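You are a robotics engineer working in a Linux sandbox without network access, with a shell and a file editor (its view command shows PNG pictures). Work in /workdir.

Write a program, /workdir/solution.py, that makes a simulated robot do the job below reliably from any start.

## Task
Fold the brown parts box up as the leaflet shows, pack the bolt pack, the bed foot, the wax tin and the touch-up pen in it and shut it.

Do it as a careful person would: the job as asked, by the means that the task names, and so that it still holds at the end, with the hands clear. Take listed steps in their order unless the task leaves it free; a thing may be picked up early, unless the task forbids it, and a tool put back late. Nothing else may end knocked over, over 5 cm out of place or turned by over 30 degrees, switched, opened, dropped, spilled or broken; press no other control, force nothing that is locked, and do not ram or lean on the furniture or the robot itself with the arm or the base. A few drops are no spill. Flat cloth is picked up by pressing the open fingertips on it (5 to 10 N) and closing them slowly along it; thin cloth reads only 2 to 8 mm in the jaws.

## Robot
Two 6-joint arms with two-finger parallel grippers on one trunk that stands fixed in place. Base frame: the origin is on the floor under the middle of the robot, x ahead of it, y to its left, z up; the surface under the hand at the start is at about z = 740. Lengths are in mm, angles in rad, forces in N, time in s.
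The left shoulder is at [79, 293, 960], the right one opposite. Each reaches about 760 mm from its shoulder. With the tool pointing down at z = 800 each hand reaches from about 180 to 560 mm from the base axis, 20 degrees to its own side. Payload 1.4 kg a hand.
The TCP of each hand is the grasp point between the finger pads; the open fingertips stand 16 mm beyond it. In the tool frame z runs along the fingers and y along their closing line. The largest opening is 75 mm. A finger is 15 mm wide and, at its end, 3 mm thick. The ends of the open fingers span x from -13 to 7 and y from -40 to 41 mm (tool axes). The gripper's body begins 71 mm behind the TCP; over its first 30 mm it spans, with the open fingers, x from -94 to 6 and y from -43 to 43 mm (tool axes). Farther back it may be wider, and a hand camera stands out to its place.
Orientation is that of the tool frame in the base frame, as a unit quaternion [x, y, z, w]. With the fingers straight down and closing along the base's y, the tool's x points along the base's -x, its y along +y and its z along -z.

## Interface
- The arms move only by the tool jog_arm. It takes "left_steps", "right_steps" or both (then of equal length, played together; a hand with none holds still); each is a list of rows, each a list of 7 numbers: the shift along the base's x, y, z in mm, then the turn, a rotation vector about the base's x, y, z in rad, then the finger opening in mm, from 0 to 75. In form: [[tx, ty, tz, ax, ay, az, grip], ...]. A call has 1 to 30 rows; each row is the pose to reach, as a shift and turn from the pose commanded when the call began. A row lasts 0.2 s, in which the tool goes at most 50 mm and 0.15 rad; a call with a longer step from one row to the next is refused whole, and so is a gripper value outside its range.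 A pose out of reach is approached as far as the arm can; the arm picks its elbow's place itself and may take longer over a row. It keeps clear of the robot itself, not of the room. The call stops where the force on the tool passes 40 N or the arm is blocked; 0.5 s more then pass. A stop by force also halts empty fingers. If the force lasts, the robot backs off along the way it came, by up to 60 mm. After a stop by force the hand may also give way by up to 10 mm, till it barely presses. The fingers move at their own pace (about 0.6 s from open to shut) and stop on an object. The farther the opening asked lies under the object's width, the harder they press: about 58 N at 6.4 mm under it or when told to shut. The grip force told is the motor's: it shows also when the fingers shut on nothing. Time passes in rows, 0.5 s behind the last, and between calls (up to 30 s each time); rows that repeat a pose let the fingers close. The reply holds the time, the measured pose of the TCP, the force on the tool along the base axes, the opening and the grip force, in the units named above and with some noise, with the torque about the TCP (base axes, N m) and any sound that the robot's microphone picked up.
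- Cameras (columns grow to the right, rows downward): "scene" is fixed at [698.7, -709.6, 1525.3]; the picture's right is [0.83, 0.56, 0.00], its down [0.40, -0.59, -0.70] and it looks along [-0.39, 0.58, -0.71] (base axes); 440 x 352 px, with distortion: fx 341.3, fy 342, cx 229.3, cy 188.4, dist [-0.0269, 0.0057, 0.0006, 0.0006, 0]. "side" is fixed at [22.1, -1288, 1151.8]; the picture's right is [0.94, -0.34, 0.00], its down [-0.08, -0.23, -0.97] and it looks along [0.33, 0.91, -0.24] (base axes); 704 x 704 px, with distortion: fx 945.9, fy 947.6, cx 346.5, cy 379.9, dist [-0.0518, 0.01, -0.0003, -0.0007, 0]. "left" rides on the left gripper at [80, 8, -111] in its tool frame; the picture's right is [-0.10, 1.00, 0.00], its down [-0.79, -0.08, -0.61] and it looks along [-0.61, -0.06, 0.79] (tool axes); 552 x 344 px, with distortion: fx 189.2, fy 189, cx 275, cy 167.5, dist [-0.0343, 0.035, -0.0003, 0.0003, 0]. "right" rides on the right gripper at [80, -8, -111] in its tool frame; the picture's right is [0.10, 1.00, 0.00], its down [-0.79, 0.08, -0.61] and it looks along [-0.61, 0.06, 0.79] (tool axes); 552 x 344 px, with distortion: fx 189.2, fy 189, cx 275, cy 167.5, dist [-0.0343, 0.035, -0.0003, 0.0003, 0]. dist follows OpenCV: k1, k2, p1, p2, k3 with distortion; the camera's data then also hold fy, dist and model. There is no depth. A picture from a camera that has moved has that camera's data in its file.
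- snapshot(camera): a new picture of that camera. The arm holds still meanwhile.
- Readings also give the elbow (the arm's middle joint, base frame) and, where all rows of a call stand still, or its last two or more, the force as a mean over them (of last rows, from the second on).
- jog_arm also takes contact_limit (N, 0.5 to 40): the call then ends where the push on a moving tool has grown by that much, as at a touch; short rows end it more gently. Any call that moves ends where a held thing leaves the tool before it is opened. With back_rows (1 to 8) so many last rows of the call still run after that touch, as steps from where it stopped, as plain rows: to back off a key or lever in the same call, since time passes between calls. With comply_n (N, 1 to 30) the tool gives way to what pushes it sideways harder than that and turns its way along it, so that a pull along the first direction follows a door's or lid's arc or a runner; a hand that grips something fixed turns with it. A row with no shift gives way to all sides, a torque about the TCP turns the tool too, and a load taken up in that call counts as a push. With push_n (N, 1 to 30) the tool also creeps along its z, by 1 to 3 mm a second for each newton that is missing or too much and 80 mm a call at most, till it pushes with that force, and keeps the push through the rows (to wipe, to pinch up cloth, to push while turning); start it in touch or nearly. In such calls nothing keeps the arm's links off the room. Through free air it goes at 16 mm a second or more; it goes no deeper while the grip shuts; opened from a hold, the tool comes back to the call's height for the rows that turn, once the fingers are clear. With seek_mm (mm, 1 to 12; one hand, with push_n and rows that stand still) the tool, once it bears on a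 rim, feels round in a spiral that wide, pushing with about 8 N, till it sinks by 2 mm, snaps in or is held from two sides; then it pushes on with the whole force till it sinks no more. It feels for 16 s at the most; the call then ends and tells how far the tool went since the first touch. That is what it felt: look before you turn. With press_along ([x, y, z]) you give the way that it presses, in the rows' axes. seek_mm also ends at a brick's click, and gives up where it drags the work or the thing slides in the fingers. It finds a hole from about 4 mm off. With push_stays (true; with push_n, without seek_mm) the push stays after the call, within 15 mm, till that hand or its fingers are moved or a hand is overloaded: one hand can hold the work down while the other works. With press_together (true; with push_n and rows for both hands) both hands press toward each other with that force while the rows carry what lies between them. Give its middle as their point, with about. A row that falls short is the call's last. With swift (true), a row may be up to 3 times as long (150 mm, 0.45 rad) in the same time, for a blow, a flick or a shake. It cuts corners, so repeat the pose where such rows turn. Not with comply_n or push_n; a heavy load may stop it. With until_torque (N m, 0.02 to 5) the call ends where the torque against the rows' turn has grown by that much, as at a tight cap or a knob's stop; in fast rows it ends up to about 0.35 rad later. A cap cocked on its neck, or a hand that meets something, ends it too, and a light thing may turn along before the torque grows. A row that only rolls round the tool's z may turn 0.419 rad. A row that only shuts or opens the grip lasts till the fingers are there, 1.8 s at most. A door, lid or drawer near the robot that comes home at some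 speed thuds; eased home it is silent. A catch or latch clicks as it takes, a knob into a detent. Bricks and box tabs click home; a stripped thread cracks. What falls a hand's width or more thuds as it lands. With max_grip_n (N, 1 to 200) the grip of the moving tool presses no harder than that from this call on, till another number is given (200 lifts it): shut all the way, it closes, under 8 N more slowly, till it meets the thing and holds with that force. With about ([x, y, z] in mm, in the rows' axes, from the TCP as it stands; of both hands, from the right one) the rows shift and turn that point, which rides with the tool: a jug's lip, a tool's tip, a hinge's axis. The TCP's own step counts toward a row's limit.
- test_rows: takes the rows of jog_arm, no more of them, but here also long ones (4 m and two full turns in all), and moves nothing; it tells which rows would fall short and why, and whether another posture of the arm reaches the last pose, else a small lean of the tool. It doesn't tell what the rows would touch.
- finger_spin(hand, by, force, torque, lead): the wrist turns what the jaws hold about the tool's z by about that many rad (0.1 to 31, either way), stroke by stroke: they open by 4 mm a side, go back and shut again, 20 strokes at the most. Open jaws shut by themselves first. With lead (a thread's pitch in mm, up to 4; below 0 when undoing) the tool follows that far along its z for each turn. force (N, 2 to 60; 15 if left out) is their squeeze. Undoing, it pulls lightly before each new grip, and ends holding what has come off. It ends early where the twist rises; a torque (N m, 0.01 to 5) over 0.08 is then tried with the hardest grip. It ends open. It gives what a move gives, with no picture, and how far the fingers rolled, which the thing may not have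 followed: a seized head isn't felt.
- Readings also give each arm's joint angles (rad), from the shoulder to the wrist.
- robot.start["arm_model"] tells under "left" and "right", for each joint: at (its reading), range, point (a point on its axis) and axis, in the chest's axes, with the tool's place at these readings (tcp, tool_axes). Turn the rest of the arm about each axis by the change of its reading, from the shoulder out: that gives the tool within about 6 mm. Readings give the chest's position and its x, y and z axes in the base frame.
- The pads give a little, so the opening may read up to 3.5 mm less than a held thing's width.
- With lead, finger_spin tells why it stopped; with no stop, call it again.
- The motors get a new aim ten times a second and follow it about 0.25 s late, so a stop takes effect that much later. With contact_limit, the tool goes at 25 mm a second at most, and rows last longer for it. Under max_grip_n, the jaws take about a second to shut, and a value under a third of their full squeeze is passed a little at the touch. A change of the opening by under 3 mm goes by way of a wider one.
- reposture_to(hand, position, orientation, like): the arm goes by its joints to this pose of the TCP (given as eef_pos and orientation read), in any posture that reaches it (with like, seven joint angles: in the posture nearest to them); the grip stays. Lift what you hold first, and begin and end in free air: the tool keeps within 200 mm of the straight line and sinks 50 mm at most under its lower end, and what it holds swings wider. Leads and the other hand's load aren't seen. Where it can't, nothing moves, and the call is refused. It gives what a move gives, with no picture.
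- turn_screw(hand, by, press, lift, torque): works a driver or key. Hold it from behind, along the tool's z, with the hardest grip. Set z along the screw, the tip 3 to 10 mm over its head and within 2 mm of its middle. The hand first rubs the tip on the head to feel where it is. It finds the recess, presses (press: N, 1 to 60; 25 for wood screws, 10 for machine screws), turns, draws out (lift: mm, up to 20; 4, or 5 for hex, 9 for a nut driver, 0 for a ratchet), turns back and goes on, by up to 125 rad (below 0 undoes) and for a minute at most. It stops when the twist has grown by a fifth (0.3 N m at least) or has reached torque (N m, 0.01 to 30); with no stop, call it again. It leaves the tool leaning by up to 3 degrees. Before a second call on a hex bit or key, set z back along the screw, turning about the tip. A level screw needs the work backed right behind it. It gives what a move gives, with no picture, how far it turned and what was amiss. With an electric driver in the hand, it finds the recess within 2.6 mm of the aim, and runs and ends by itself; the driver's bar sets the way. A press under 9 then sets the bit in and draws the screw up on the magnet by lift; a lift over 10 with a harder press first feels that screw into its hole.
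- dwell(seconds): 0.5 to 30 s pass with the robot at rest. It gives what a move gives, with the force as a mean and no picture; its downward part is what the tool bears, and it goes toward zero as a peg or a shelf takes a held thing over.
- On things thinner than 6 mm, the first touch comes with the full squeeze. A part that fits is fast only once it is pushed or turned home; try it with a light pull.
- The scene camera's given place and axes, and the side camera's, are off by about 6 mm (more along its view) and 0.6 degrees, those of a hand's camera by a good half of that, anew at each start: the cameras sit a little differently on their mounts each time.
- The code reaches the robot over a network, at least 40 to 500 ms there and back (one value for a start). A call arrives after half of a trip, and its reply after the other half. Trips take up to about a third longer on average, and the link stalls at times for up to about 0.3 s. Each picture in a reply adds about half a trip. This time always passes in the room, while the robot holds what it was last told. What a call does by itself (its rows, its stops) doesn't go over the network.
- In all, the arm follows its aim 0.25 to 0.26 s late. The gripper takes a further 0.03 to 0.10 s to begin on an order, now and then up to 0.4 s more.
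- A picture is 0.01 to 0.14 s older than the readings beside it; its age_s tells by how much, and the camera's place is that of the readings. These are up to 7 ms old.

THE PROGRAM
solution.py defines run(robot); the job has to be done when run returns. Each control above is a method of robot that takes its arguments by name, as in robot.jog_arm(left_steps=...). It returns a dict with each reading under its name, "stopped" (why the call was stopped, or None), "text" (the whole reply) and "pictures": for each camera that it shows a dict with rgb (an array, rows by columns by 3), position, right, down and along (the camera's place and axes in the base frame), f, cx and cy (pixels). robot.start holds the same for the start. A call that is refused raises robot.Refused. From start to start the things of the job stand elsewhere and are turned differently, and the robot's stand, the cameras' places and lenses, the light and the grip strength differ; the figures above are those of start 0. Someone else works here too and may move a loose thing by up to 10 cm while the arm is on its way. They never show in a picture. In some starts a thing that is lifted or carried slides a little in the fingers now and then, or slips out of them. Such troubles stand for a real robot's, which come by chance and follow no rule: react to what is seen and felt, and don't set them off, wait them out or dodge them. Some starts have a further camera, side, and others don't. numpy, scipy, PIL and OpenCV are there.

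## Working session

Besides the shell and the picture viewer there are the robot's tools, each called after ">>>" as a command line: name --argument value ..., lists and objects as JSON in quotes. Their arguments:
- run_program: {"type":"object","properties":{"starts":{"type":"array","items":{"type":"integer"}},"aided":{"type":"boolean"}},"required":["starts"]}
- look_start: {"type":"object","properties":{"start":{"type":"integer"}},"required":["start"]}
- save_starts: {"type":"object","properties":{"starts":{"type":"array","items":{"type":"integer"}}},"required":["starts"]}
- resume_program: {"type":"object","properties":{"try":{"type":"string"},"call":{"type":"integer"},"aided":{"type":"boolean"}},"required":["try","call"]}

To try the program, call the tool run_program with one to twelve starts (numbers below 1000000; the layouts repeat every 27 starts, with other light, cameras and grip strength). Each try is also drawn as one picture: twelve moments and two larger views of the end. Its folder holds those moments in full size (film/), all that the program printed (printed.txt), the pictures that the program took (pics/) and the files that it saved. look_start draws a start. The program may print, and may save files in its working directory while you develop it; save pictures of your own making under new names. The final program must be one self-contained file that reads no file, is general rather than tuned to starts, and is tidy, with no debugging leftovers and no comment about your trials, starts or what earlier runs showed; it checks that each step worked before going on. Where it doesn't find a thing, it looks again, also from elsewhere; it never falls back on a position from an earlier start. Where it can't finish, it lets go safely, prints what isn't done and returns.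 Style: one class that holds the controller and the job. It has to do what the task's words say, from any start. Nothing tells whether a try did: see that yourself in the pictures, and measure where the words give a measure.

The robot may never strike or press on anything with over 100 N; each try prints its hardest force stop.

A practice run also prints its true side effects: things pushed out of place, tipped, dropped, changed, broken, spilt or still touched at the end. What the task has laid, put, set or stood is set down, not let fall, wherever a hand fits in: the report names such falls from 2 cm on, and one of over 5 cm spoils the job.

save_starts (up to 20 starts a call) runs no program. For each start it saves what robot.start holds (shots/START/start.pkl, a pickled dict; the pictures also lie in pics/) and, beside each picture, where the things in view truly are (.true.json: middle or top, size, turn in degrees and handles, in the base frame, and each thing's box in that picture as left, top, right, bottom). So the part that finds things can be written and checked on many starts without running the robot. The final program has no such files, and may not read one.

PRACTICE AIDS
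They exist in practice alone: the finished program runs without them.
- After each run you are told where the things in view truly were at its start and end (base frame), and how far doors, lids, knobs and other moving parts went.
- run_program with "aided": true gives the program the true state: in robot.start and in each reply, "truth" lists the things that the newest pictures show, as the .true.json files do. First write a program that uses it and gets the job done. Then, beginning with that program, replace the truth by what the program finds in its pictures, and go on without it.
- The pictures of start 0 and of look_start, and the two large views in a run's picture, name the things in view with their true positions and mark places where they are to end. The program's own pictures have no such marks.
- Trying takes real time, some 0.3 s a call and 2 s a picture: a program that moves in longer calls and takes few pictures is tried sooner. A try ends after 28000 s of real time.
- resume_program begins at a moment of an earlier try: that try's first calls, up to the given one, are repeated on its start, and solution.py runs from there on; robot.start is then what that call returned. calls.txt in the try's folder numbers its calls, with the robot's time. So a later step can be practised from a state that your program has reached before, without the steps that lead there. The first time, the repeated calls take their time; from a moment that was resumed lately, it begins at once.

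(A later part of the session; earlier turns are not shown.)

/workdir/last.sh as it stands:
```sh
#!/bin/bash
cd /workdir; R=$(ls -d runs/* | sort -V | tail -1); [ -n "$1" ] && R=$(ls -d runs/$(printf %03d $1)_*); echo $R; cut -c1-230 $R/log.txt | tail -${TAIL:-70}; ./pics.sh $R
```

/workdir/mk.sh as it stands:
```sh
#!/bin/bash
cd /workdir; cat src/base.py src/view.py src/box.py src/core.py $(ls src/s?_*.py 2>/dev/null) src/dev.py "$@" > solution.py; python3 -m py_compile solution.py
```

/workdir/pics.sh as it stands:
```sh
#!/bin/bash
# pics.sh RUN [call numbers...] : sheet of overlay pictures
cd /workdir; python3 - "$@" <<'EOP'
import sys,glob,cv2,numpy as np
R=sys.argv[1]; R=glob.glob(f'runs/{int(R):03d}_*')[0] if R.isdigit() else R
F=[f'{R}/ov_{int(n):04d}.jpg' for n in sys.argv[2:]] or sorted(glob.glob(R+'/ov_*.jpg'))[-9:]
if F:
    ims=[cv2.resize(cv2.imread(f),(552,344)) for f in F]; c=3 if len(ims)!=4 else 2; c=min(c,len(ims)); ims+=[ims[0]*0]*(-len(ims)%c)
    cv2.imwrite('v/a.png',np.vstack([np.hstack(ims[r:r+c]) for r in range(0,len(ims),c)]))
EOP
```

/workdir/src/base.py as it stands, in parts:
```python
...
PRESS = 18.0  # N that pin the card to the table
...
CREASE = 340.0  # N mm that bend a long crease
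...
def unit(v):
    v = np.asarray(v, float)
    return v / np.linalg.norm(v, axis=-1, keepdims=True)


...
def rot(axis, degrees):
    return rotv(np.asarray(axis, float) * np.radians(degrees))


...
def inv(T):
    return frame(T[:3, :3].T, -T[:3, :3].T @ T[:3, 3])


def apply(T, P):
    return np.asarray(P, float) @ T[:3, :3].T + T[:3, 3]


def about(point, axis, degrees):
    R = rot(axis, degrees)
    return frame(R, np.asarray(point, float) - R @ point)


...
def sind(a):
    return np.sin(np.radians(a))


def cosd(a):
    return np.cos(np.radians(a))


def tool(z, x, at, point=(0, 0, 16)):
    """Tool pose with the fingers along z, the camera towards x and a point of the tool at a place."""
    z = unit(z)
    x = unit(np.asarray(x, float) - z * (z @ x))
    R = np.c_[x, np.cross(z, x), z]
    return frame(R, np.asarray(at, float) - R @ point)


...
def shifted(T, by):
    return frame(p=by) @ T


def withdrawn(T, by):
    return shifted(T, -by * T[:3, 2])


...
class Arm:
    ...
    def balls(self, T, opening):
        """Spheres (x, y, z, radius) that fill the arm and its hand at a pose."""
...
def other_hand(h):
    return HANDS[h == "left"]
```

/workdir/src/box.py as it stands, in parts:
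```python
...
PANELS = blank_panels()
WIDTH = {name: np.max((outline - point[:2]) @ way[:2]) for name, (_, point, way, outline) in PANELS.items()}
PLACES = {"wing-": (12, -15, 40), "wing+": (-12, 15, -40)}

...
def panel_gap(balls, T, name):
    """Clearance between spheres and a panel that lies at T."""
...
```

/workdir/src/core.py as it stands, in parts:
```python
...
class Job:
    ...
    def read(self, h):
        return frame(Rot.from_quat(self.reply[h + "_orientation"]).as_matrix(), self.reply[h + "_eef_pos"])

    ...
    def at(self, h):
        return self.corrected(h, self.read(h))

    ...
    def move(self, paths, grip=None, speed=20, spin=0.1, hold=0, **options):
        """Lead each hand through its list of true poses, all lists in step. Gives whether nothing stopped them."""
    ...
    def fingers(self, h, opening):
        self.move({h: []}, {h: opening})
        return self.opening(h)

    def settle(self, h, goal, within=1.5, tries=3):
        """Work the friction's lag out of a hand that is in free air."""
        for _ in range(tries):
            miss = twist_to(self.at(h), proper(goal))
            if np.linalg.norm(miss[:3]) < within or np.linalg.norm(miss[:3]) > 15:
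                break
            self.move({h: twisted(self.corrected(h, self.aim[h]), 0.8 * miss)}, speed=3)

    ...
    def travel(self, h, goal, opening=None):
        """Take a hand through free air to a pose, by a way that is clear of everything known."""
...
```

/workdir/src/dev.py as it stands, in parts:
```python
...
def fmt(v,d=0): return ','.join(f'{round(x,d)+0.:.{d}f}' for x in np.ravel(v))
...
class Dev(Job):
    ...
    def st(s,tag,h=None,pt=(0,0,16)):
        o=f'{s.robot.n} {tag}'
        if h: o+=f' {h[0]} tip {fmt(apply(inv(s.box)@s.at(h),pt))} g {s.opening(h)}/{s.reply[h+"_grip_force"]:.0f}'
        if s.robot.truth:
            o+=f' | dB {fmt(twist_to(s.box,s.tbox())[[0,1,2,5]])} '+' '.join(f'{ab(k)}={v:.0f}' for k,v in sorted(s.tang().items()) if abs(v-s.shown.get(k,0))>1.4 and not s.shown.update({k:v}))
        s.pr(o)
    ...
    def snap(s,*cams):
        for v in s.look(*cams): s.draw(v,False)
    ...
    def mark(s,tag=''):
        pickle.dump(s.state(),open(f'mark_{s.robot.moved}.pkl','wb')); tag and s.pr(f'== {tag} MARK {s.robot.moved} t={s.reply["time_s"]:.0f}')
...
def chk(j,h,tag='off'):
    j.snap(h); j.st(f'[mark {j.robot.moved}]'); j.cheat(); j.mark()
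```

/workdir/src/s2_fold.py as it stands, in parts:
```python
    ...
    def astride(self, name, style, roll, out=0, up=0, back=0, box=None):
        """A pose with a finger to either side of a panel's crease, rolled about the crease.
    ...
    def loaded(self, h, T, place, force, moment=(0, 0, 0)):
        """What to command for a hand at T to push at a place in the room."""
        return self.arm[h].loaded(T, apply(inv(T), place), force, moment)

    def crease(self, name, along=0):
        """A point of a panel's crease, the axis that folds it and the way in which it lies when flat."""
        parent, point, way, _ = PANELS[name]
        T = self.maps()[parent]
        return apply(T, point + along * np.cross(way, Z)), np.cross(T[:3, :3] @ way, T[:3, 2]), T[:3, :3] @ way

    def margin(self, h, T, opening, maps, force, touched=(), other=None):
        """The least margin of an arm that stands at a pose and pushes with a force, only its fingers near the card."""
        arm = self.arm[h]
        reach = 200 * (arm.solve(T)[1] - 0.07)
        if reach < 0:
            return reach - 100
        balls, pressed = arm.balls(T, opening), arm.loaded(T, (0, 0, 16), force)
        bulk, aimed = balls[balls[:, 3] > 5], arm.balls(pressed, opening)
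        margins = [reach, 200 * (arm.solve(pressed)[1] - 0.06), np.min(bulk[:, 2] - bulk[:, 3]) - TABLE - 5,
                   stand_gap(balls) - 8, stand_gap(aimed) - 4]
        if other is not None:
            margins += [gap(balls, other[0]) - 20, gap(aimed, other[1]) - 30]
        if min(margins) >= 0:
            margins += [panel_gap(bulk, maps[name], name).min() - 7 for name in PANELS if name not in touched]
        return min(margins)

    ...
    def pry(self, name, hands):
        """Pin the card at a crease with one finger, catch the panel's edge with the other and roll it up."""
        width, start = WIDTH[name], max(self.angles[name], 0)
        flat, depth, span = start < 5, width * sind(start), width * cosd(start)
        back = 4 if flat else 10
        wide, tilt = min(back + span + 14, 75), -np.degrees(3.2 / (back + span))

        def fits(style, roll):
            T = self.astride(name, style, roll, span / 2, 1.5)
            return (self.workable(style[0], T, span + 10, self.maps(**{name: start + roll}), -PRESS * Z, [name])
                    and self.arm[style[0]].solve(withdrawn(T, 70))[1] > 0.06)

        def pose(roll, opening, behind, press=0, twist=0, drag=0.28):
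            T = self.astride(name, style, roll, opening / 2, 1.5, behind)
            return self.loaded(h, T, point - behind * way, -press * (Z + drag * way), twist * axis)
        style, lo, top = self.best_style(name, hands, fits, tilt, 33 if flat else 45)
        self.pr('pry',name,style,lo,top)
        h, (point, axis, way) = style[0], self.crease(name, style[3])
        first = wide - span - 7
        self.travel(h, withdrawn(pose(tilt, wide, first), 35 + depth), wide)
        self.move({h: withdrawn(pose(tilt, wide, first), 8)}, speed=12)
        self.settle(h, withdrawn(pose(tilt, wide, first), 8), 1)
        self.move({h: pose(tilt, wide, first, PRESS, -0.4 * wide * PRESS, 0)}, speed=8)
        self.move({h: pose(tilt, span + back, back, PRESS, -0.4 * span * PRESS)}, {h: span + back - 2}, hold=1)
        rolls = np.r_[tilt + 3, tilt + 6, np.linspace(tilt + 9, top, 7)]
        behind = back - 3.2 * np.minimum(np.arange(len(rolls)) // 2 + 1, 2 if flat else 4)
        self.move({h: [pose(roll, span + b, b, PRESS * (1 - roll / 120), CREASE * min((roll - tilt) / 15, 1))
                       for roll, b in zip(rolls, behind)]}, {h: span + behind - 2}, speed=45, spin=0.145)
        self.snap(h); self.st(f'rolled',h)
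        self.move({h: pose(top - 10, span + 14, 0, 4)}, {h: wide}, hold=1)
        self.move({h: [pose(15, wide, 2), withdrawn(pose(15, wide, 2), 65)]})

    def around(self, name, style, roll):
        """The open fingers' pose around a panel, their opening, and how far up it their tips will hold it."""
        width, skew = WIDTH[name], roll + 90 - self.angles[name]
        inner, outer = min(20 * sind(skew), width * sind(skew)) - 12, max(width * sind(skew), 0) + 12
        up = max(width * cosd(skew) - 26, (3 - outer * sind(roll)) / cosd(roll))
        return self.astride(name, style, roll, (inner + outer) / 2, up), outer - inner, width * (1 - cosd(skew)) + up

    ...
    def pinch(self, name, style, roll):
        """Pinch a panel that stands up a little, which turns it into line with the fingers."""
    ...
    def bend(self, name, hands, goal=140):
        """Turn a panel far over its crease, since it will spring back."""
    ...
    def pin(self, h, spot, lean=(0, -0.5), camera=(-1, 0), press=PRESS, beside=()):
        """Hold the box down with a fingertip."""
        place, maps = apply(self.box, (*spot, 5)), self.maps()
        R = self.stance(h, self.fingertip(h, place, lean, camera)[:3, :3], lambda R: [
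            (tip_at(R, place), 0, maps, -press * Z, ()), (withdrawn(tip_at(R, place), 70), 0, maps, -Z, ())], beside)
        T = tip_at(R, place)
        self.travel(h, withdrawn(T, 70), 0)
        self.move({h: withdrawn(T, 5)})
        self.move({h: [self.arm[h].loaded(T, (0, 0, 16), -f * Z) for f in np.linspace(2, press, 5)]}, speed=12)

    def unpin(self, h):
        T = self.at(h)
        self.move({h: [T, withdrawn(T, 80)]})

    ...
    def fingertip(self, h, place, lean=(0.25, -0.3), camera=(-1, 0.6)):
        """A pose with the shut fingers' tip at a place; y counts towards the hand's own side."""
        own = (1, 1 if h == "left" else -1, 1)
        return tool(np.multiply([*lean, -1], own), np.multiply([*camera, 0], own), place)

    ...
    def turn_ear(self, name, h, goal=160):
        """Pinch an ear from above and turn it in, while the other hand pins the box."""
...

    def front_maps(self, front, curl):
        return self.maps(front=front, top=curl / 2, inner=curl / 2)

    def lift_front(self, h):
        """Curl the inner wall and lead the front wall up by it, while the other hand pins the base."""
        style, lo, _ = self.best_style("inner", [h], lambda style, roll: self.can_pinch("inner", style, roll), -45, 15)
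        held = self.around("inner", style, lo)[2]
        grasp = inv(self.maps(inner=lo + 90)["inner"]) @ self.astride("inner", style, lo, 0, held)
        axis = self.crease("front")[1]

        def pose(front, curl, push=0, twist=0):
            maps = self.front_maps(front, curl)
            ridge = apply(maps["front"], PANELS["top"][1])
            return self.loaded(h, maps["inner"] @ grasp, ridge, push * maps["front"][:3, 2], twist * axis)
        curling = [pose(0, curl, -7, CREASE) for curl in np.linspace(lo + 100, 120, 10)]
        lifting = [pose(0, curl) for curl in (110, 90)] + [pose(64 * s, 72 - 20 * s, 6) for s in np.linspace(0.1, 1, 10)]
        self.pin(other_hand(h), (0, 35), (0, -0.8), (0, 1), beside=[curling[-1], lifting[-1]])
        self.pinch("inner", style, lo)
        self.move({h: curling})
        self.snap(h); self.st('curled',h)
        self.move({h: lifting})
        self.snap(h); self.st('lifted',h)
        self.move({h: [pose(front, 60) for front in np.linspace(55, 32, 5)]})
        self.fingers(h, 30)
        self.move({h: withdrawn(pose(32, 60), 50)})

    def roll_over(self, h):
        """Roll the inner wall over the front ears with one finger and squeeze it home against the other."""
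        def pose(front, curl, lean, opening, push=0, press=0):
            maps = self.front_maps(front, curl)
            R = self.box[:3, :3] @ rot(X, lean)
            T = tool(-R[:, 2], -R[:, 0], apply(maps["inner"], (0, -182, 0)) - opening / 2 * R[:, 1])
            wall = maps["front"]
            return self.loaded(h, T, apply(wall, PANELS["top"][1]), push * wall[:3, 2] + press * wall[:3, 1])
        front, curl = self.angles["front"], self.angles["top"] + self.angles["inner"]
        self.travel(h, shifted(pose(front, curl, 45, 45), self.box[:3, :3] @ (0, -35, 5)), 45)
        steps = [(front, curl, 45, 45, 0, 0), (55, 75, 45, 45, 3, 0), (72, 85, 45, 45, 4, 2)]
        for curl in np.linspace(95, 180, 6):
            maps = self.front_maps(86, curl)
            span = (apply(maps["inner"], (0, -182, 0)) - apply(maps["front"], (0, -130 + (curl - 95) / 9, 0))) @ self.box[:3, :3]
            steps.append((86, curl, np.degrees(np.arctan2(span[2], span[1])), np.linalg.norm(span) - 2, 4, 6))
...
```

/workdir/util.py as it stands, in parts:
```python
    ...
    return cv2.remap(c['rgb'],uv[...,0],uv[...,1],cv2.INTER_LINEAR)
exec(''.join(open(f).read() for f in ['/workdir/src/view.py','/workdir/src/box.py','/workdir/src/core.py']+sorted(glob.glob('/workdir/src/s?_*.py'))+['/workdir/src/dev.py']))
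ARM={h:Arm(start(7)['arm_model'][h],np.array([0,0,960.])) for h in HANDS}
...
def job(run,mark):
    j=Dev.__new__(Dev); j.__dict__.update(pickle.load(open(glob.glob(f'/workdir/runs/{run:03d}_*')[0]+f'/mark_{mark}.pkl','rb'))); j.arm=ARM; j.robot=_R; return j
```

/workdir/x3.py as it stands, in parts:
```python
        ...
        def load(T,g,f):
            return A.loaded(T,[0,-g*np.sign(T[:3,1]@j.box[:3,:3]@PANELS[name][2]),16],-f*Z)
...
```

```bash
cd /workdir
python3 - <<'EOF'
s=open('/workdir/src/s2_fold.py').read()
s=s.replace('''        width, start = WIDTH[name], max(self.angles[name], 0)
        flat, depth, span = start < 5, width * sind(start), width * cosd(start)
        back = 4 if flat else 10
''','''        names = [name, "inner"] if name == "top" else [name]
        width, start = sum(WIDTH[n] for n in names), max(sum(self.angles[n] for n in names), 0)
        flat, depth, span = start < 5, width * sind(start), width * cosd(start)
        back = (4 if flat else 10) + 6 * (name == "top")
''').replace("self.maps(**{name: start + roll}), -PRESS * Z, [name])","self.maps(**{name: start + roll}), -PRESS * Z, names)")
i=s.index('    def front_maps')
s=s[:i]+'''    def front_maps(self, front, curl):
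        top = min(curl - self.angles["inner"], 0.8 * curl + 8, 96)
        return self.maps(front=front, top=top, inner=curl - top)

    def lift_front(self, h):
        """Lead the front wall up by the inner wall, while the other hand pins the base."""
        top = self.angles["top"]
        style, lo = (h, 1, 0, 0), -45 - top
        held = self.around("inner", style, lo)[2]
        grasp = inv(self.maps(inner=lo + 90)["inner"]) @ self.astride("inner", style, lo, 0, held)

        def pose(front, push=0):
            maps = self.front_maps(front, 45)
            return self.arm[h].loaded(maps["inner"] @ grasp, (0, 0, 16), push * maps["front"][:3, 2])
        lifting = [pose(front, 4) for front in np.linspace(8, 72, 10)]
        self.pin(other_hand(h), (0, 35), (0, -0.5), (0, 1), beside=lifting[-1:])
        chk(self,h)
        self.pinch("inner", style, lo)
        self.move({h: [pose(front, 4) for front in np.linspace(8, 72, 10)]})
        self.snap(h); self.st('lifted',h)
        self.move({h: [pose(front) for front in np.linspace(65, 32, 5)]})
        self.fingers(h, 30)
        self.move({h: withdrawn(pose(32), 50)})

    def roll_over(self, h):
        """Roll the inner wall over the front ears with one finger and squeeze it home against the other."""
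        foot, axis, way = self.crease("front")

        def pose(front, curl, lean, spare):
            maps = self.front_maps(front, curl)
            R = self.box[:3, :3] @ rot(X, lean)
            touch = apply(maps["inner"], (0, -187, 0))
            opening = np.clip((touch - apply(maps["front"], (0, -147, 0))) @ R[:, 1] + spare, 0, 75)
            return tool(-R[:, 2], -R[:, 0], touch - opening / 2 * R[:, 1]), opening
        steps = [(self.angles["front"], self.angles["top"] + self.angles["inner"], 45, 15, 0), (55, 48, 45, 15, 2),
                 (72, 60, 40, 15, 4), (78, 75, 32, 14, 7), (80, 90, 24, 10, 10), (82, 105, 15, 5, 12), (84, 120, 6, 2, 12),
                 (85, 135, 0, 0, 11), (86, 150, 0, 0, 10), (87, 165, 0, 0, 8), (88, 180, 0, -8, 8)]
        T, opening = pose(*steps[0][:4])
        self.travel(h, shifted(T, 35 * way + 5 * Z), opening)
        trim = 0
        for *step, press in steps:
            T, opening = pose(*step)
            aim = self.loaded(h, T, foot, -press * Z, min(press / 4, 1) * CREASE * axis)
            self.move({h: shifted(aim, trim * way)}, {h: opening}, speed=10)
            trim = np.clip(trim + 0.7 * (apply(T, (0, 0, 16)) - apply(self.at(h), (0, 0, 16))) @ way, -15, 15)
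            self.snap(h); self.st(f'ro {fmt(step[:2])} want {fmt(apply(inv(self.box)@T,(0,0,16))[1:])} {opening:.0f}',h)
        for lean in (-5, 5, 0):
            self.move({h: self.loaded(h, about(foot, axis, -lean) @ T, foot, -14 * Z, CREASE * axis)}, speed=3)
            self.snap(h); self.st(f'rock {lean}',h)
        self.move({h: self.at(h)})
        self.fingers(h, 35)
        self.move({h: withdrawn(T, 80)})
'''
open('/workdir/src/s2_fold.py','w').write(s)
EOF
cat > x9.py <<'EOF'
RESUME=(36,263)
def main(j):
    j.travel('left',j.fingertip('left',(330,300,860)),0)
    for k in range(6):
        j.pry('top',['right']); chk(j,'right')
        if j.angles['inner']+j.angles['top']>30: break
    j.pin('left',(-10,260),press=12)
    for name in ('front ear+','front ear-'): j.turn_ear(name,'right'); chk(j,'right')
    j.unpin('left')
    j.pin('right',(0,-50),press=12)
    for name in ('back ear+','back ear-'): j.turn_ear(name,'left'); chk(j,'left')
    j.unpin('right'); j.travel('right',j.fingertip('right',(330,-300,860)),0); j.mark('ears')
    j.lift_front('right'); chk(j,'right')
    j.roll_over('right'); j.unpin('left'); chk(j,'right')
EOF
sed -i "s/j.pin('right',(0,-50),press=12)/j.pin('right',(0,-122),press=12)/" x9.py
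./mk.sh x9.py
```

```text
(no output)
```

>>> resume_program --try "036_start0" --call 263 --aided true

```text
start 0: the program ran to its end; ended at 691 s after 179 calls; force stops 0; side effects: none; picture: runs/041_start0/film.png
truly, at the start (base frame, mm): brown parts box middle [466.0, -21.0, 741.0], turned 3.0 degrees; bolt pack middle [540.0, -431.0, 751.0], turned -109.0 degrees; brown parts box inside top [466.0, -19.0, 743.0], turned 3.0 degrees; bed foot middle [419.0, -475.0, 751.0], turned 164.0 degrees; wax tin middle [484.0, 426.0, 750.0], turned 46.0 degrees; touch-up pen middle [347.0, 391.0, 749.0], turned 100.0 degrees; brown parts box left front ear middle [354.0, -148.0, 741.0], turned to -0.0 degrees (shut 90.0, open 0.0); brown parts box left lid wing middle [348.0, 217.0, 741.0], turned to 0.0 degrees (shut 90.0, open 0.0); brown parts box left back ear middle [344.0, 96.0, 741.0], turned to 0.0 degrees (shut 90.0, open 0.0); brown parts box lid middle [456.0, 219.0, 741.0], turned to 0.0 degrees (shut 90.0, open 0.0); brown parts box wall top middle [473.0, -172.0, 741.0], turned to -0.0 degrees (shut 90.0, open 0.0); brown parts box inner wall middle [474.0, -200.0, 741.0], turned to 0.0 degrees (shut 90.0, open 0.0); brown parts box front wall middle [471.0, -143.0, 741.0], turned to -0.0 degrees (shut 90.0, open 0.0); brown parts box back wall middle [461.0, 102.0, 741.0], turned to -0.0 degrees (shut 90.0, open 0.0); brown parts box left side middle [349.0, -26.0, 741.0], turned to 0.0 degrees (shut 90.0, open 0.0); brown parts box lid flap middle [451.0, 331.0, 741.0], turned to 0.0 degrees (shut 90.0, open 0.0)
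truly, at the end (base frame, mm): brown parts box middle [404.0, 23.0, 741.0], turned 3.0 degrees; bolt pack middle [540.0, -431.0, 751.0], turned -109.0 degrees; brown parts box inside top [404.0, 25.0, 743.0], turned 3.0 degrees; bed foot middle [419.0, -475.0, 751.0], turned 164.0 degrees; wax tin middle [484.0, 426.0, 750.0], turned 46.0 degrees; touch-up pen middle [345.0, 402.0, 749.0], turned 93.0 degrees; brown parts box left back ear middle [331.0, 119.0, 772.0], turned to 79.1 degrees (shut 90.0, open 0.0); brown parts box inner wall middle [412.0, -135.0, 773.0], turned to 1.1 degrees (shut 90.0, open 0.0); brown parts box left side middle [308.0, 19.0, 767.0], turned to 78.3 degrees (shut 90.0, open 0.0); brown parts box wall top middle [412.0, -125.0, 746.0], turned to 67.3 degrees (shut 90.0, open 0.0); brown parts box front wall middle [410.0, -99.0, 742.0], turned to 1.6 degrees (shut 90.0, open 0.0); brown parts box left front ear middle [341.0, -80.0, 772.0], turned to 76.8 degrees (shut 90.0, open 0.0); brown parts box back wall middle [399.0, 146.0, 741.0], turned to -0.0 degrees (shut 90.0, open 0.0); brown parts box right front ear middle [481.0, -73.0, 775.0], turned to 76.2 degrees (shut 90.0, open 0.0); brown parts box right back ear middle [472.0, 127.0, 774.0], turned to 76.5 degrees (shut 90.0, open 0.0); brown parts box right side middle [504.0, 28.0, 766.0], turned to 72.1 degrees (shut 90.0, open 0.0)
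truly, parts that move: brown parts box left front ear turns from 90 (shut) to 0 (open) degrees: -0 at the start, -1.5 to 149.7 on the way, 76.8 at the end; brown parts box left lid wing turns from 90 (shut) to 0 (open) degrees: 0 at the start, 0 to 1 on the way, 0.8 at the end; brown parts box left back ear turns from 90 (shut) to 0 (open) degrees: 0 at the start, -1.1 to 152.1 on the way, 79.1 at the end; brown parts box lid turns from 90 (shut) to 0 (open) degrees: 0 at the start, -0.1 to 0.1 on the way, -0.1 at the end; brown parts box wall top turns from 90 (shut) to 0 (open) degrees: -0 at the start, -0.1 to 122.5 on the way, 67.3 at the end; brown parts box inner wall turns from 90 (shut) to 0 (open) degrees: 0 at the start, -1.5 to 13.8 on the way, 1.1 at the end; brown parts box front wall turns from 90 (shut) to 0 (open) degrees: -0 at the start, -0.1 to 15 on the way, 1.6 at the end; brown parts box back wall turns from 90 (shut) to 0 (open) degrees: -0 at the start, -0.2 to 1.9 on the way, -0 at the end
```

```bash
cd /workdir && ./last.sh | grep -v -e "^ear" -e turned -e stance
```

```text
runs/041_start0
pry top ('right', 1, 0, 0) -2.851426598213569 33.0
273 rolled r tip 0,-165,18 g 55.7/0 | dB 0,-1,0,0 inner=-2 s+=71 s-=77 top=5
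276 [mark 275] | dB 0,-1,0,0 
pry top ('right', 1, 0, 0) -2.856182434267639 33.0
283 rolled r tip -2,-165,18 g 55.5/0 | dB 0,0,0,0 inner=14 top=28
286 [mark 285] | dB 0,0,0,0 inner=-1 top=8
pry top ('right', 1, -15, 0) -2.6206733358857104 45.0
295 rolled r tip -10,-159,23 g 54.8/0 | dB 0,0,0,0 inner=14 top=43
298 [mark 297] | dB 0,0,0,0 inner=-1 top=16 w+=90
pry top ('right', 1, -15, 0) -2.6766493816959263 45.0
307 rolled r tip -10,-158,23 g 53.4/0 | dB 0,-1,0,0 
310 [mark 309] | dB 0,-1,0,0 
pry top ('right', 1, -15, 0) -2.701372205022967 45.0
319 rolled r tip -9,-157,23 g 52.4/0 | dB 0,1,0,0 inner=12 top=56
322 [mark 321] | dB 0,1,0,0 inner=-1 top=24
pry top ('right', 1, -15, 0) -2.7786754973484364 45.0
331 rolled r tip -10,-156,22 g 50.6/0 | dB -1,-1,0,0 
334 [mark 333] | dB -1,-1,0,0 
342 pinched r tip 97,-120,28 g 1.9/58 | dB 1,0,0,0 s+=78
348 [mark 347] | dB 0,0,0,0 fe+=77 s+=72
355 pinched r tip -97,-121,27 g 2.1/58 | dB 1,0,0,0 
361 [mark 360] | dB 1,0,0,0 fe-=78 s-=78
372 pinched l tip 98,121,28 g 2.4/58 | dB 0,0,-1,0 s+=78
378 [mark 377] | dB 0,0,0,0 be+=77 s+=72
385 pinched l tip -96,120,28 g 2.3/58 | dB 0,0,0,0 be-=5
391 [mark 390] | dB 0,0,-1,0 be-=79 s-=78
== ears MARK 393 t=631
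  !! 396 ['stopped in row 14 (left hand): the arm was blocked (hand on something outside); the commanded pose is now the measured one']
397 [mark 396] | dB 8,-10,0,0 
402 pinched r tip -1,-214,60 g 0.3/45 | dB 0,0,0,0 
  !! 403 ['right OOR: row 20 (row 20: joint 4 at its end (1 is at the shoulder); short by 6.0 mm and 0.035 rad)']
404 lifted r tip 0,-58,133 g 0.3/44 | dB 0,0,0,0 
408 [mark 407] | dB 0,0,0,0 
411 ro 0,23 want -184,16 0 r tip 0,-187,11 g 0.0/44 | dB 1,3,0,0 inner=1
413 ro 55,48 want -136,65 49 r tip -2,-148,43 g 49.5/0 | dB -1,37,4,0 back=2 front=15 inner=6 top=41
415 ro 72,60 want -108,63 55 r tip 1,-123,37 g 55.2/0 | dB -1,56,0,1 back=0 be-=82 front=13 inner=10 top=57
417 ro 78,75 want -96,57 55 r tip -2,-109,30 g 55.2/0 | dB -1,56,0,1 front=6 top=91
419 ro 80,90 want -90,51 51 r tip -4,-104,25 g 50.5/0 | dB -1,56,0,1 front=2 inner=8 top=106
421 ro 82,105 want -85,44 44 r tip -6,-100,20 g 43.9/0 | dB -1,56,0,1 front=-0 inner=7 top=121
423 ro 84,120 want -84,38 39 r tip -10,-102,18 g 39.5/0 | dB -1,56,0,1 
425 ro 85,135 want -85,32 34 r tip -9,-99,19 g 34.0/0 | dB -1,56,0,1 inner=5 top=122
427 ro 86,150 want -88,26 28 r tip -9,-99,18 g 27.7/0 | dB -1,56,0,1 top=118
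429 ro 87,165 want -91,21 20 r tip -9,-99,14 g 19.3/0 | dB -1,56,0,1 inner=4 top=109
431 ro 88,180 want -90,19 3 r tip -7,-94,7 g 2.9/0 | dB -1,56,0,1 top=107
433 rock -5 r tip -7,-96,2 g 2.9/0 | dB -1,56,0,1 inner=5 top=109
435 rock 5 r tip -6,-99,2 g 2.8/0 | dB -1,56,0,1 top=100
437 rock 0 r tip -7,-97,1 g 2.9/0 | dB -1,56,0,1 front=2 top=104
442 [mark 441] | dB 0,58,0,2 be-=79 inner=1 top=67
```

```bash
cd /workdir && cat >> util.py <<'EOF'
def calls(run): return {l['n']:l for l in pickle.load(open(glob.glob(f'/workdir/runs/{run:03d}_*')[0]+'/log.pkl','rb'))}
def trace(j,run,h,ns):
    C=calls(run)
    for n in ns:
        if C[n]['name']!='jog_arm': continue
        j.reply=C[n]['r']; T=inv(j.box)@j.at(h); b=ARM[h].balls(j.at(h),j.opening(h)); bulk=b[b[:,3]>5]; m=j.maps()
        g=min((panel_gap(bulk,m[k],k).min(),k) for k in PANELS)
        print(n,len(C[n]['kw'][h+'_steps']),'last',fmt(C[n]['kw'][h+'_steps'][-1][:3]),fmt(np.degrees(C[n]['kw'][h+'_steps'][-1][3:6])),'tip',fmt(apply(T,(0,0,16))),'z',fmt(T[:3,2],2),'x',fmt(T[:3,0],2),'F',fmt(j.reply[h+'_wrist_force']),'gap',f'{g[0]:.0f}',g[1])
EOF
python3 -c "
from util import *
trace(job(41,393),41,'left',range(394,397)); trace(job(39,341),40,'left',range(342,346)); trace(job(38,339),38,'left',range(342,347))"
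```

```text
394 26 last 24,-12,-25 -32,-50,-35 tip -35,76,49 z 0.38,-0.59,-0.71 x -0.68,0.34,-0.65 F -1,-1,2 gap 13 back ear-
395 4 last 23,-40,-47 0,0,0 tip -7,38,10 z 0.40,-0.60,-0.69 x -0.67,0.33,-0.67 F -3,2,5 gap 12 back ear-
396 14 last -73,63,-72 16,16,1 tip 5,24,13 z 0.42,-0.63,-0.65 x -0.64,0.30,-0.71 F 2,0,0 gap 16 back
342 24 last 27,-11,-25 -36,-43,-20 tip -31,81,49 z 0.34,-0.59,-0.73 x -0.85,0.14,-0.51 F 2,-2,-1 gap 14 back ear-
343 4 last 20,-41,-47 0,0,0 tip -7,38,10 z 0.35,-0.61,-0.71 x -0.84,0.14,-0.53 F -3,3,4 gap 12 back ear-
344 14 last -66,58,-70 16,14,1 tip -8,36,4 z 0.34,-0.60,-0.72 x -0.85,0.14,-0.51 F -3,4,26 gap 9 back ear-
345 13 last 0,0,0 0,0,0 tip -8,35,4 z 0.34,-0.60,-0.73 x -0.85,0.14,-0.51 F -4,4,26 gap 9 back ear-
342 12 last 0,0,0 0,0,0 tip -68,97,67 z -0.26,0.00,-0.97 x -0.96,-0.11,0.26 F -1,0,-1 gap 40 back ear-
343 13 last 53,-36,-7 -26,-24,-44 tip -10,60,60 z 0.03,-0.36,-0.93 x -0.76,0.60,-0.25 F 3,-1,0 gap 53 back ear-
344 4 last -1,-25,-60 0,0,0 tip -9,35,8 z 0.04,-0.37,-0.93 x -0.75,0.60,-0.26 F -4,3,2 gap 32 base
345 9 last -29,38,-56 10,4,0 tip -10,37,5 z 0.02,-0.35,-0.94 x -0.76,0.61,-0.24 F -2,1,22 gap 29 base
346 13 last 0,0,0 0,0,0 tip -10,37,5 z 0.02,-0.35,-0.94 x -0.76,0.61,-0.24 F -1,0,22 gap 29 base
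```

```bash
cd /workdir
python3 - <<'EOF'
s=open('/workdir/src/s2_fold.py').read()
s=s.replace('''        self.move({h: pose(tilt, wide, first, PRESS, -0.4 * wide * PRESS, 0)}, speed=8)
''','''        self.move({h: [shifted(pose(tilt, wide, first), -2 * Z),
                       pose(tilt, wide, first, PRESS, -0.4 * wide * PRESS, 0)]}, speed=8)
''').replace('''        self.move({h: [pose(roll, span + b, b, PRESS * (1 - roll / 120), CREASE * min((roll - tilt) / 15, 1))
                       for roll, b in zip(rolls, behind)]}, {h: span + behind - 2}, speed=45, spin=0.145)
''','''        openings = behind * cosd(rolls) + np.sqrt(width ** 2 - (depth + behind * sind(rolls)) ** 2)
        self.move({h: [pose(roll, opening, b, PRESS * (1 - roll / 300), CREASE * min((roll - tilt) / 15, 1))
                       for roll, opening, b in zip(rolls, openings, behind)]}, {h: openings - 2}, speed=45, spin=0.145)
''').replace('''        back = (4 if flat else 10) + 6 * (name == "top")
''','''        back = 4 + 6 * (name == "top") if flat else min(66 - span, 16)
''').replace('''behind = back - 3.2 * np.minimum(np.arange(len(rolls)) // 2 + 1, 2 if flat else 4)''','''behind = back - 3.2 * np.minimum(np.arange(len(rolls)) // 2 + 1, 2 if flat else 3)''')
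s=s.replace('''        self.move({h: withdrawn(T, 5)})
        self.move({h: [self.arm[h].loaded(T, (0, 0, 16), -f * Z) for f in np.linspace(2, press, 5)]}, speed=12)
''','''        self.move({h: shifted(T, 7 * Z)})
        self.settle(h, shifted(T, 7 * Z))
        self.move({h: [self.arm[h].loaded(shifted(T, -3 * Z), (0, 0, 16), -f * Z) for f in np.linspace(0, press - 2, 5)]}, speed=12)
''')
s=s.replace('''        up = max(width * cosd(skew) - 26, (3 - outer * sind(roll)) / cosd(roll))
''','''        tilt = roll + self.angles[PANELS[name][0]]
        up = max(width * cosd(skew) - 26, (3 - outer * sind(tilt)) / cosd(tilt))
''')
open('/workdir/src/s2_fold.py','w').write(s)
EOF
cat > x9.py <<'EOF'
RESUME=(41,393)
def main(j):
    j.lift_front('right'); chk(j,'right')
    assert j.angles['front']>20
    j.roll_over('right'); j.unpin('left'); chk(j,'right')
EOF
./mk.sh x9.py
```

```text
(no output)
```

>>> resume_program --try "041_start0" --call 393 --aided true

```text
start 0: the program ran to its end; ended at 696 s after 54 calls; force stops 0; side effects: parts box inner is still touched; picture: runs/042_start0/film.png
truly, at the start (base frame, mm): brown parts box middle [466.0, -21.0, 741.0], turned 3.0 degrees; bolt pack middle [540.0, -431.0, 751.0], turned -109.0 degrees; brown parts box inside top [466.0, -19.0, 743.0], turned 3.0 degrees; bed foot middle [419.0, -475.0, 751.0], turned 164.0 degrees; wax tin middle [484.0, 426.0, 750.0], turned 46.0 degrees; touch-up pen middle [347.0, 391.0, 749.0], turned 100.0 degrees; brown parts box left front ear middle [354.0, -148.0, 741.0], turned to -0.0 degrees (shut 90.0, open 0.0); brown parts box left lid wing middle [348.0, 217.0, 741.0], turned to 0.0 degrees (shut 90.0, open 0.0); brown parts box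 left back ear middle [344.0, 96.0, 741.0], turned to 0.0 degrees (shut 90.0, open 0.0); brown parts box lid middle [456.0, 219.0, 741.0], turned to 0.0 degrees (shut 90.0, open 0.0); brown parts box wall top middle [473.0, -172.0, 741.0], turned to -0.0 degrees (shut 90.0, open 0.0); brown parts box inner wall middle [474.0, -200.0, 741.0], turned to 0.0 degrees (shut 90.0, open 0.0); brown parts box front wall middle [471.0, -143.0, 741.0], turned to -0.0 degrees (shut 90.0, open 0.0); brown parts box back wall middle [461.0, 102.0, 741.0], turned to -0.0 degrees (shut 90.0, open 0.0); brown parts box left side middle [349.0, -26.0, 741.0], turned to 0.0 degrees (shut 90.0, open 0.0); brown parts box lid flap middle [451.0, 331.0, 741.0], turned to 0.0 degrees (shut 90.0, open 0.0)
truly, at the end (base frame, mm): brown parts box middle [400.0, -28.0, 741.0], turned 2.0 degrees; bolt pack middle [540.0, -431.0, 751.0], turned -109.0 degrees; brown parts box inside top [400.0, -26.0, 743.0], turned 2.0 degrees; bed foot middle [419.0, -475.0, 751.0], turned 164.0 degrees; wax tin middle [484.0, 426.0, 750.0], turned 46.0 degrees; touch-up pen middle [347.0, 391.0, 749.0], turned 100.0 degrees; brown parts box inner wall middle [403.0, -115.0, 819.0], turned to 2.1 degrees (shut 90.0, open 0.0); brown parts box left back ear middle [321.0, 74.0, 775.0], turned to 66.4 degrees (shut 90.0, open 0.0); brown parts box wall top middle [403.0, -131.0, 795.0], turned to 41.0 degrees (shut 90.0, open 0.0); brown parts box front wall middle [403.0, -129.0, 767.0], turned to 80.9 degrees (shut 90.0, open 0.0); brown parts box back wall middle [397.0, 94.0, 741.0], turned to -0.0 degrees (shut 90.0, open 0.0); brown parts box left front ear middle [330.0, -125.0, 776.0], turned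 to 87.7 degrees (shut 90.0, open 0.0); brown parts box right front ear middle [475.0, -120.0, 775.0], turned to 88.4 degrees (shut 90.0, open 0.0); brown parts box left side middle [300.0, -31.0, 766.0], turned to 69.3 degrees (shut 90.0, open 0.0); brown parts box right back ear middle [471.0, 73.0, 775.0], turned to 77.1 degrees (shut 90.0, open 0.0); brown parts box right side middle [500.0, -25.0, 766.0], turned to 70.3 degrees (shut 90.0, open 0.0)
truly, parts that move: brown parts box left front ear turns from 90 (shut) to 0 (open) degrees: -0 at the start, -1.5 to 149.7 on the way, 87.7 at the end; brown parts box left lid wing turns from 90 (shut) to 0 (open) degrees: 0 at the start, 0 to 1 on the way, 0.8 at the end; brown parts box left back ear turns from 90 (shut) to 0 (open) degrees: 0 at the start, -1.1 to 152.1 on the way, 66.4 at the end; brown parts box lid turns from 90 (shut) to 0 (open) degrees: 0 at the start, -0.1 to 0.1 on the way, -0.1 at the end; brown parts box wall top turns from 90 (shut) to 0 (open) degrees: -0 at the start, -0.1 to 65.1 on the way, 41 at the end; brown parts box inner wall turns from 90 (shut) to 0 (open) degrees: 0 at the start, -1.5 to 13.8 on the way, 2.1 at the end; brown parts box front wall turns from 90 (shut) to 0 (open) degrees: -0 at the start, -0.1 to 102.6 on the way, 80.9 at the end; brown parts box back wall turns from 90 (shut) to 0 (open) degrees: -0 at the start, -0.2 to 0.1 on the way, -0 at the end
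```

```bash
cd /workdir && ./last.sh
```

```text
runs/042_start0
stance left -1 z 0.4,-0.6,-0.7 cam -0.9,0.1,-0.5
400 [mark 399] | dB 7,-9,0,0 be+=77 be-=78 fe+=77 fe-=78 s+=72 s-=78
407 pinched r tip 0,-177,31 g 1.8/58 | dB 0,0,0,0 inner=6 top=37
409 lifted r tip 0,-89,92 g 1.8/58 | dB -1,-1,0,0 front=76 fe+=84 fe-=85 inner=4 s+=70 s-=75
413 [mark 412] | dB -1,-1,0,0 front=36 fe+=77 fe-=78 inner=1 top=25
416 ro 36,26 want -167,56 27 r tip -2,-166,52 g 27.0/0 | dB 0,0,0,0 
418 ro 55,48 want -136,65 49 r tip -2,-145,52 g 49.0/0 | dB 0,0,0,0 front=57 top=30
420 ro 72,60 want -108,63 55 r tip -2,-113,52 g 55.7/1 | dB 0,0,0,0 front=85 fe+=92 fe-=90 inner=3 top=38
422 ro 78,75 want -96,57 55 r tip -2,-99,47 g 56.0/1 | dB 0,0,0,0 front=97 fe+=120 fe-=122 inner=6 s+=73 s-=73 top=51
424 ro 80,90 want -90,51 51 r tip -2,-95,50 g 50.9/0 | dB 0,0,0,0 front=99 fe+=130 fe-=129 top=55
426 ro 82,105 want -85,44 44 r tip -2,-91,53 g 43.6/0 | dB 0,0,0,0 fe+=132 fe-=131
428 ro 84,120 want -84,38 39 r tip -1,-87,55 g 39.6/0 | dB 0,0,0,0 front=102 fe+=142 fe-=143 s-=72 top=58
430 ro 85,135 want -85,32 34 r tip -1,-83,57 g 34.3/0 | dB 0,0,0,0 fe+=145 fe-=145
432 ro 86,150 want -88,26 28 r tip -1,-81,56 g 27.4/0 | dB 0,0,0,0 top=60
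434 ro 87,165 want -91,21 20 r tip 0,-78,55 g 19.8/0 | dB 0,0,0,0 fe-=146
436 ro 88,180 want -90,19 3 r tip 1,-73,55 g 3.9/2 | dB 0,0,0,0 fe+=147 top=62
438 rock -5 r tip 0,-71,54 g 3.7/0 | dB 0,0,0,0 fe-=148 s-=73 top=63
440 rock 5 r tip 0,-74,53 g 4.1/2 | dB 0,0,0,0 inner=3 top=65
442 rock 0 r tip 0,-71,54 g 4.1/1 | dB 0,0,0,0 fe+=149
447 [mark 446] | dB -2,5,0,1 be-=66 front=81 fe+=88 fe-=88 s+=70 s-=69 top=41
```

```bash
cd /workdir && python3 - <<'EOF'
s=open('/workdir/src/box.py').read()
s=s.replace('PLACES = {','WIDTH["top"] += WIDTH["inner"]\nPLACES = {')
open('/workdir/src/box.py','w').write(s)
s=open('/workdir/src/s2_fold.py').read()
s=s.replace('''        names = [name, "inner"] if name == "top" else [name]
        width, start = sum(WIDTH[n] for n in names), max(sum(self.angles[n] for n in names), 0)
''','''        width, start = WIDTH[name], max(self.angles[name], 0)
''').replace("-PRESS * Z, names)","-PRESS * Z, [name])").replace('''        if min(margins) >= 0:
''','''        if min(margins) >= 0:
            touched = [*touched, "inner"] if "top" in touched else touched
''')
i=s.index('    def front_maps')
s=s[:i]+'''    def front_maps(self, front, curl):
        return self.maps(front=front, top=curl / 2, inner=curl / 2)

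    def lift_front(self, h):
        """Lead the front wall up by the inner wall, while the other hand pins the base."""
        style, lo = (h, 1, 0, 0), max(self.angles["inner"] - 90, -45 - self.angles["top"])
        held = self.around("inner", style, lo)[2]
        grasp = inv(self.maps(inner=lo + 90)["inner"]) @ self.astride("inner", style, lo, 0, held)

        def pose(front, push=0):
            maps = self.front_maps(front, 45)
            return self.arm[h].loaded(maps["inner"] @ grasp, (0, 0, 16), push * maps["front"][:3, 2])
        self.pin(other_hand(h), (0, 35), (0, -0.5), (0, 1), beside=[pose(60, 4)])
        chk(self,h)
        self.pinch("inner", style, lo)
        self.move({h: [pose(front, 4) for front in np.linspace(8, 62, 10)]})
        self.snap(h); self.st('lifted',h)
        self.move({h: [pose(front) for front in np.linspace(55, 30, 5)]})
        self.fingers(h, 30)
        self.move({h: withdrawn(pose(30), 50)})

    def roll_over(self, h):
        """Roll the inner wall over the front ears with one finger and squeeze it home against the other."""
        foot, axis, way = self.crease("front")
        rest = self.angles["top"] + self.angles["inner"]

        def pose(front, curl):
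            maps = self.front_maps(front, curl)
            inner, outer = apply(maps["inner"], (0, -187, 0)), apply(maps["front"], (0, -138, 0))
            across = unit(inner - outer) if inner[2] > outer[2] else -way
            opening = (inner - outer) @ across
            T = tool(np.cross(axis, across), -self.box[:3, 0], inner - opening / 2 * across)
            rolling = CREASE * min((curl - rest) / 66, 1) / 36 * maps["inner"][:3, 2] - 5 * (front + curl > 175) * Z
            backing = (CREASE - np.cross(inner - foot, rolling) @ axis) / 45 * maps["front"][:3, 2]
            return T, self.loaded(h, T, foot, rolling + backing, CREASE * axis), opening
        T, aim, opening = pose(72, 86)
        self.travel(h, shifted(T, 85 * way), opening)
        self.move({h: [shifted(T, 55 * way), aim]}, speed=10)
        trim = 0
        for front, curl in ((72, 86), (74, 100), (76, 115), (78, 130), (82, 145), (85, 160), (88, 180)):
            T, aim, opening = pose(front, curl)
            self.move({h: shifted(aim, trim * way)}, {h: opening}, speed=10)
            trim = np.clip(trim + 0.7 * (apply(T, (0, 0, 16)) - apply(self.at(h), (0, 0, 16))) @ way, -15, 15)
            self.snap(h); self.st(f'ro {front},{curl} want {fmt(apply(inv(self.box)@T,(0,0,16))[1:])} {opening:.0f}',h)
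        self.fingers(h, 0)
        for lean in (0, -5, 5, 0):
            self.move({h: self.loaded(h, about(foot, axis, -lean) @ T, foot, -14 * Z, CREASE * axis)}, speed=3)
            self.snap(h); self.st(f'rock {lean}',h)
        self.move({h: self.at(h)})
        self.fingers(h, 35)
        self.move({h: withdrawn(T, 80)})
'''
open('/workdir/src/s2_fold.py','w').write(s)
EOF
cat > x9.py <<'EOF'
RESUME=(36,263)
def main(j):
    j.travel('left',j.fingertip('left',(330,300,860)),0)
    for k in range(6):
        j.pry('top',['right']); chk(j,'right')
        if j.angles['inner']+j.angles['top']>22: break
    j.bend('top',['right'],125); chk(j,'right')
    j.pin('left',(-10,260),press=12)
    for name in ('front ear+','front ear-'): j.turn_ear(name,'right'); chk(j,'right')
    j.unpin('left')
    j.pin('right',(0,-110),press=12)
    for name in ('back ear+','back ear-'): j.turn_ear(name,'left'); chk(j,'left')
    j.unpin('right'); j.travel('right',j.fingertip('right',(330,-300,860)),0); j.mark('ears')
    j.lift_front('right'); chk(j,'right')
    assert j.angles['front']>15
    j.roll_over('right'); j.unpin('left'); chk(j,'right')
EOF
./mk.sh x9.py; python3 -c "
from util import *
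j=job(42,412); foot,axis,way=j.crease('front'); print(axis,way,np.cross(axis,-way))"
```

```text
[-1.   -0.01  0.  ] [ 0.01 -1.    0.  ] [ 0. -0. -1.]
```

>>> resume_program --try "036_start0" --call 263 --aided true

```text
start 0: the program ran to its end; ended at 603 s after 112 calls; force stops 1, the hardest at 40 N; side effects: parts box front is still touched; picture: runs/043_start0/film.png
truly, at the start (base frame, mm): brown parts box middle [466.0, -21.0, 741.0], turned 3.0 degrees; bolt pack middle [540.0, -431.0, 751.0], turned -109.0 degrees; brown parts box inside top [466.0, -19.0, 743.0], turned 3.0 degrees; bed foot middle [419.0, -475.0, 751.0], turned 164.0 degrees; wax tin middle [484.0, 426.0, 750.0], turned 46.0 degrees; touch-up pen middle [347.0, 391.0, 749.0], turned 100.0 degrees; brown parts box left front ear middle [354.0, -148.0, 741.0], turned to -0.0 degrees (shut 90.0, open 0.0); brown parts box left lid wing middle [348.0, 217.0, 741.0], turned to 0.0 degrees (shut 90.0, open 0.0); brown parts box left back ear middle [344.0, 96.0, 741.0], turned to 0.0 degrees (shut 90.0, open 0.0); brown parts box lid middle [456.0, 219.0, 741.0], turned to 0.0 degrees (shut 90.0, open 0.0); brown parts box wall top middle [473.0, -172.0, 741.0], turned to -0.0 degrees (shut 90.0, open 0.0); brown parts box inner wall middle [474.0, -200.0, 741.0], turned to 0.0 degrees (shut 90.0, open 0.0); brown parts box front wall middle [471.0, -143.0, 741.0], turned to -0.0 degrees (shut 90.0, open 0.0); brown parts box back wall middle [461.0, 102.0, 741.0], turned to -0.0 degrees (shut 90.0, open 0.0); brown parts box left side middle [349.0, -26.0, 741.0], turned to 0.0 degrees (shut 90.0, open 0.0); brown parts box lid flap middle [451.0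, 331.0, 741.0], turned to 0.0 degrees (shut 90.0, open 0.0)
truly, at the end (base frame, mm): brown parts box middle [500.0, 63.0, 741.0], turned -46.0 degrees; bolt pack middle [540.0, -431.0, 751.0], turned -109.0 degrees; brown parts box inside top [502.0, 64.0, 743.0], turned -46.0 degrees; bed foot middle [419.0, -475.0, 751.0], turned 164.0 degrees; wax tin middle [498.0, 445.0, 750.0], turned 63.0 degrees; touch-up pen middle [346.0, 401.0, 749.0], turned 104.0 degrees; brown parts box front wall middle [412.0, -22.0, 741.0], turned to -0.0 degrees (shut 90.0, open 0.0); brown parts box wall top middle [392.0, -41.0, 744.0], turned to 52.1 degrees (shut 90.0, open 0.0); brown parts box inner wall middle [382.0, -51.0, 769.0], turned to 7.9 degrees (shut 90.0, open 0.0); brown parts box right front ear middle [483.0, -96.0, 764.0], turned to -1.5 degrees (shut 90.0, open 0.0); brown parts box left front ear middle [342.0, 52.0, 765.0], turned to -1.2 degrees (shut 90.0, open 0.0); brown parts box right side middle [571.0, -10.0, 765.0], turned to 65.6 degrees (shut 90.0, open 0.0); brown parts box left back ear middle [518.0, 220.0, 765.0], turned to -0.0 degrees (shut 90.0, open 0.0); brown parts box left side middle [430.0, 136.0, 765.0], turned to 67.9 degrees (shut 90.0, open 0.0); brown parts box left lid wing middle [601.0, 309.0, 742.0], turned to 0.9 degrees (shut 90.0, open 0.0); brown parts box back wall middle [588.0, 148.0, 742.0], turned to -0.0 degrees (shut 90.0, open 0.0)
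truly, parts that move: brown parts box left front ear turns from 90 (shut) to 0 (open) degrees: -0 at the start, -4 to -0 on the way, -1.2 at the end; brown parts box left lid wing turns from 90 (shut) to 0 (open) degrees: 0 at the start, 0 to 1 on the way, 0.9 at the end; brown parts box left back ear turns from 90 (shut) to 0 (open) degrees: 0 at the start, -1.1 to 0 on the way, -0 at the end; brown parts box lid turns from 90 (shut) to 0 (open) degrees: 0 at the start, -0.3 to 0.1 on the way, -0.3 at the end; brown parts box wall top turns from 90 (shut) to 0 (open) degrees: -0 at the start, -0.1 to 103.2 on the way, 52.1 at the end; brown parts box inner wall turns from 90 (shut) to 0 (open) degrees: 0 at the start, -1.5 to 20.2 on the way, 7.9 at the end; brown parts box front wall turns from 90 (shut) to 0 (open) degrees: -0 at the start, -0.2 to 2 on the way, -0 at the end; brown parts box back wall turns from 90 (shut) to 0 (open) degrees: -0 at the start, -1.6 to 2.4 on the way, -0 at the end
```

```bash
cd /workdir && ./last.sh | grep -v -e "^ear" -e turned
```

```text
runs/043_start0
pry top ('right', 1, 0, 0) -2.851422930666617 33.0
271 rolled r tip -1,-163,17 g 56.4/0 | dB 0,1,0,0 inner=14 s+=71 s-=77 top=24
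274 [mark 273] | dB 0,1,0,0 inner=-1 top=6
pry top ('right', 1, -15, 0) -2.7779771885130824 45.0
283 rolled r tip -3,-157,22 g 53.1/0 | dB 0,2,0,0 inner=1 top=8
286 [mark 285] | dB 0,2,0,0 w+=90
pry top ('right', 1, -15, 0) -2.7779771885130824 45.0
294 rolled r tip -2,-157,22 g 51.9/0 | dB 0,2,0,0 inner=-1 top=11
297 [mark 296] | dB 0,1,0,0 
pry top ('right', 1, -15, 0) -2.7779771885130824 45.0
306 rolled r tip -2,-158,22 g 53.1/0 | dB -1,2,0,0 inner=13 top=43
309 [mark 308] | dB 0,2,0,0 inner=-1 top=16
pry top ('right', 1, -15, 0) -2.7779771885130824 45.0
318 rolled r tip -3,-155,22 g 51.0/0 | dB 0,2,0,0 
321 [mark 320] | dB 0,2,0,0 
pry top ('right', 1, -15, 0) -2.7779771885130824 45.0
329 rolled r tip -2,-156,22 g 52.0/2 | dB 0,6,0,0 inner=12 top=42
332 [mark 331] | dB -1,6,0,0 inner=-1 top=17
bend top ('right', 1, 0, 0) -30.0 35.0
338 pinched r tip -1,-166,42 g 2.2/58 | dB 0,10,-1,0 front=2 inner=12 top=40
340 bent r tip -3,-118,45 g 1.9/58 | dB -3,4,0,0 front=-0 inner=20 top=103
344 [mark 343] | dB 0,5,0,1 inner=8 top=52
stance left 14 z 0.0,-0.4,-0.9 cam -0.9,0.3,-0.2
355 pinched r tip 97,-121,27 g 2.1/58 | dB 0,0,0,0 s+=77
  !! 356 ['stopped in row 13 (left hand): the force on the tool passed its limit at 40 N (the readings are from after the stop); the commande']
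361 [mark 360] | dB 104,66,-1,-47 back=-0 fe+=-2 s+=66 s-=69
365 pinched r tip -76,-120,29 g 0.0/44 | dB 0,0,0,0 s-=68
371 [mark 370] | dB 0,0,0,0 
stance right 14 z 0.0,0.4,-0.9 cam -0.9,-0.3,-0.2
Traceback (most recent call last):
  File "solution.py", line 1167, in run
    try: main(j)
  File "solution.py", line 1183, in main
    for name in ('back ear+','back ear-'): j.turn_ear(name,'left'); chk(j,'left')
  File "solution.py", line 983, in turn_ear
    raise Failed(f"the {h} hand cannot reach the {name}")
<run_path>.Failed: the left hand cannot reach the back ear+
```

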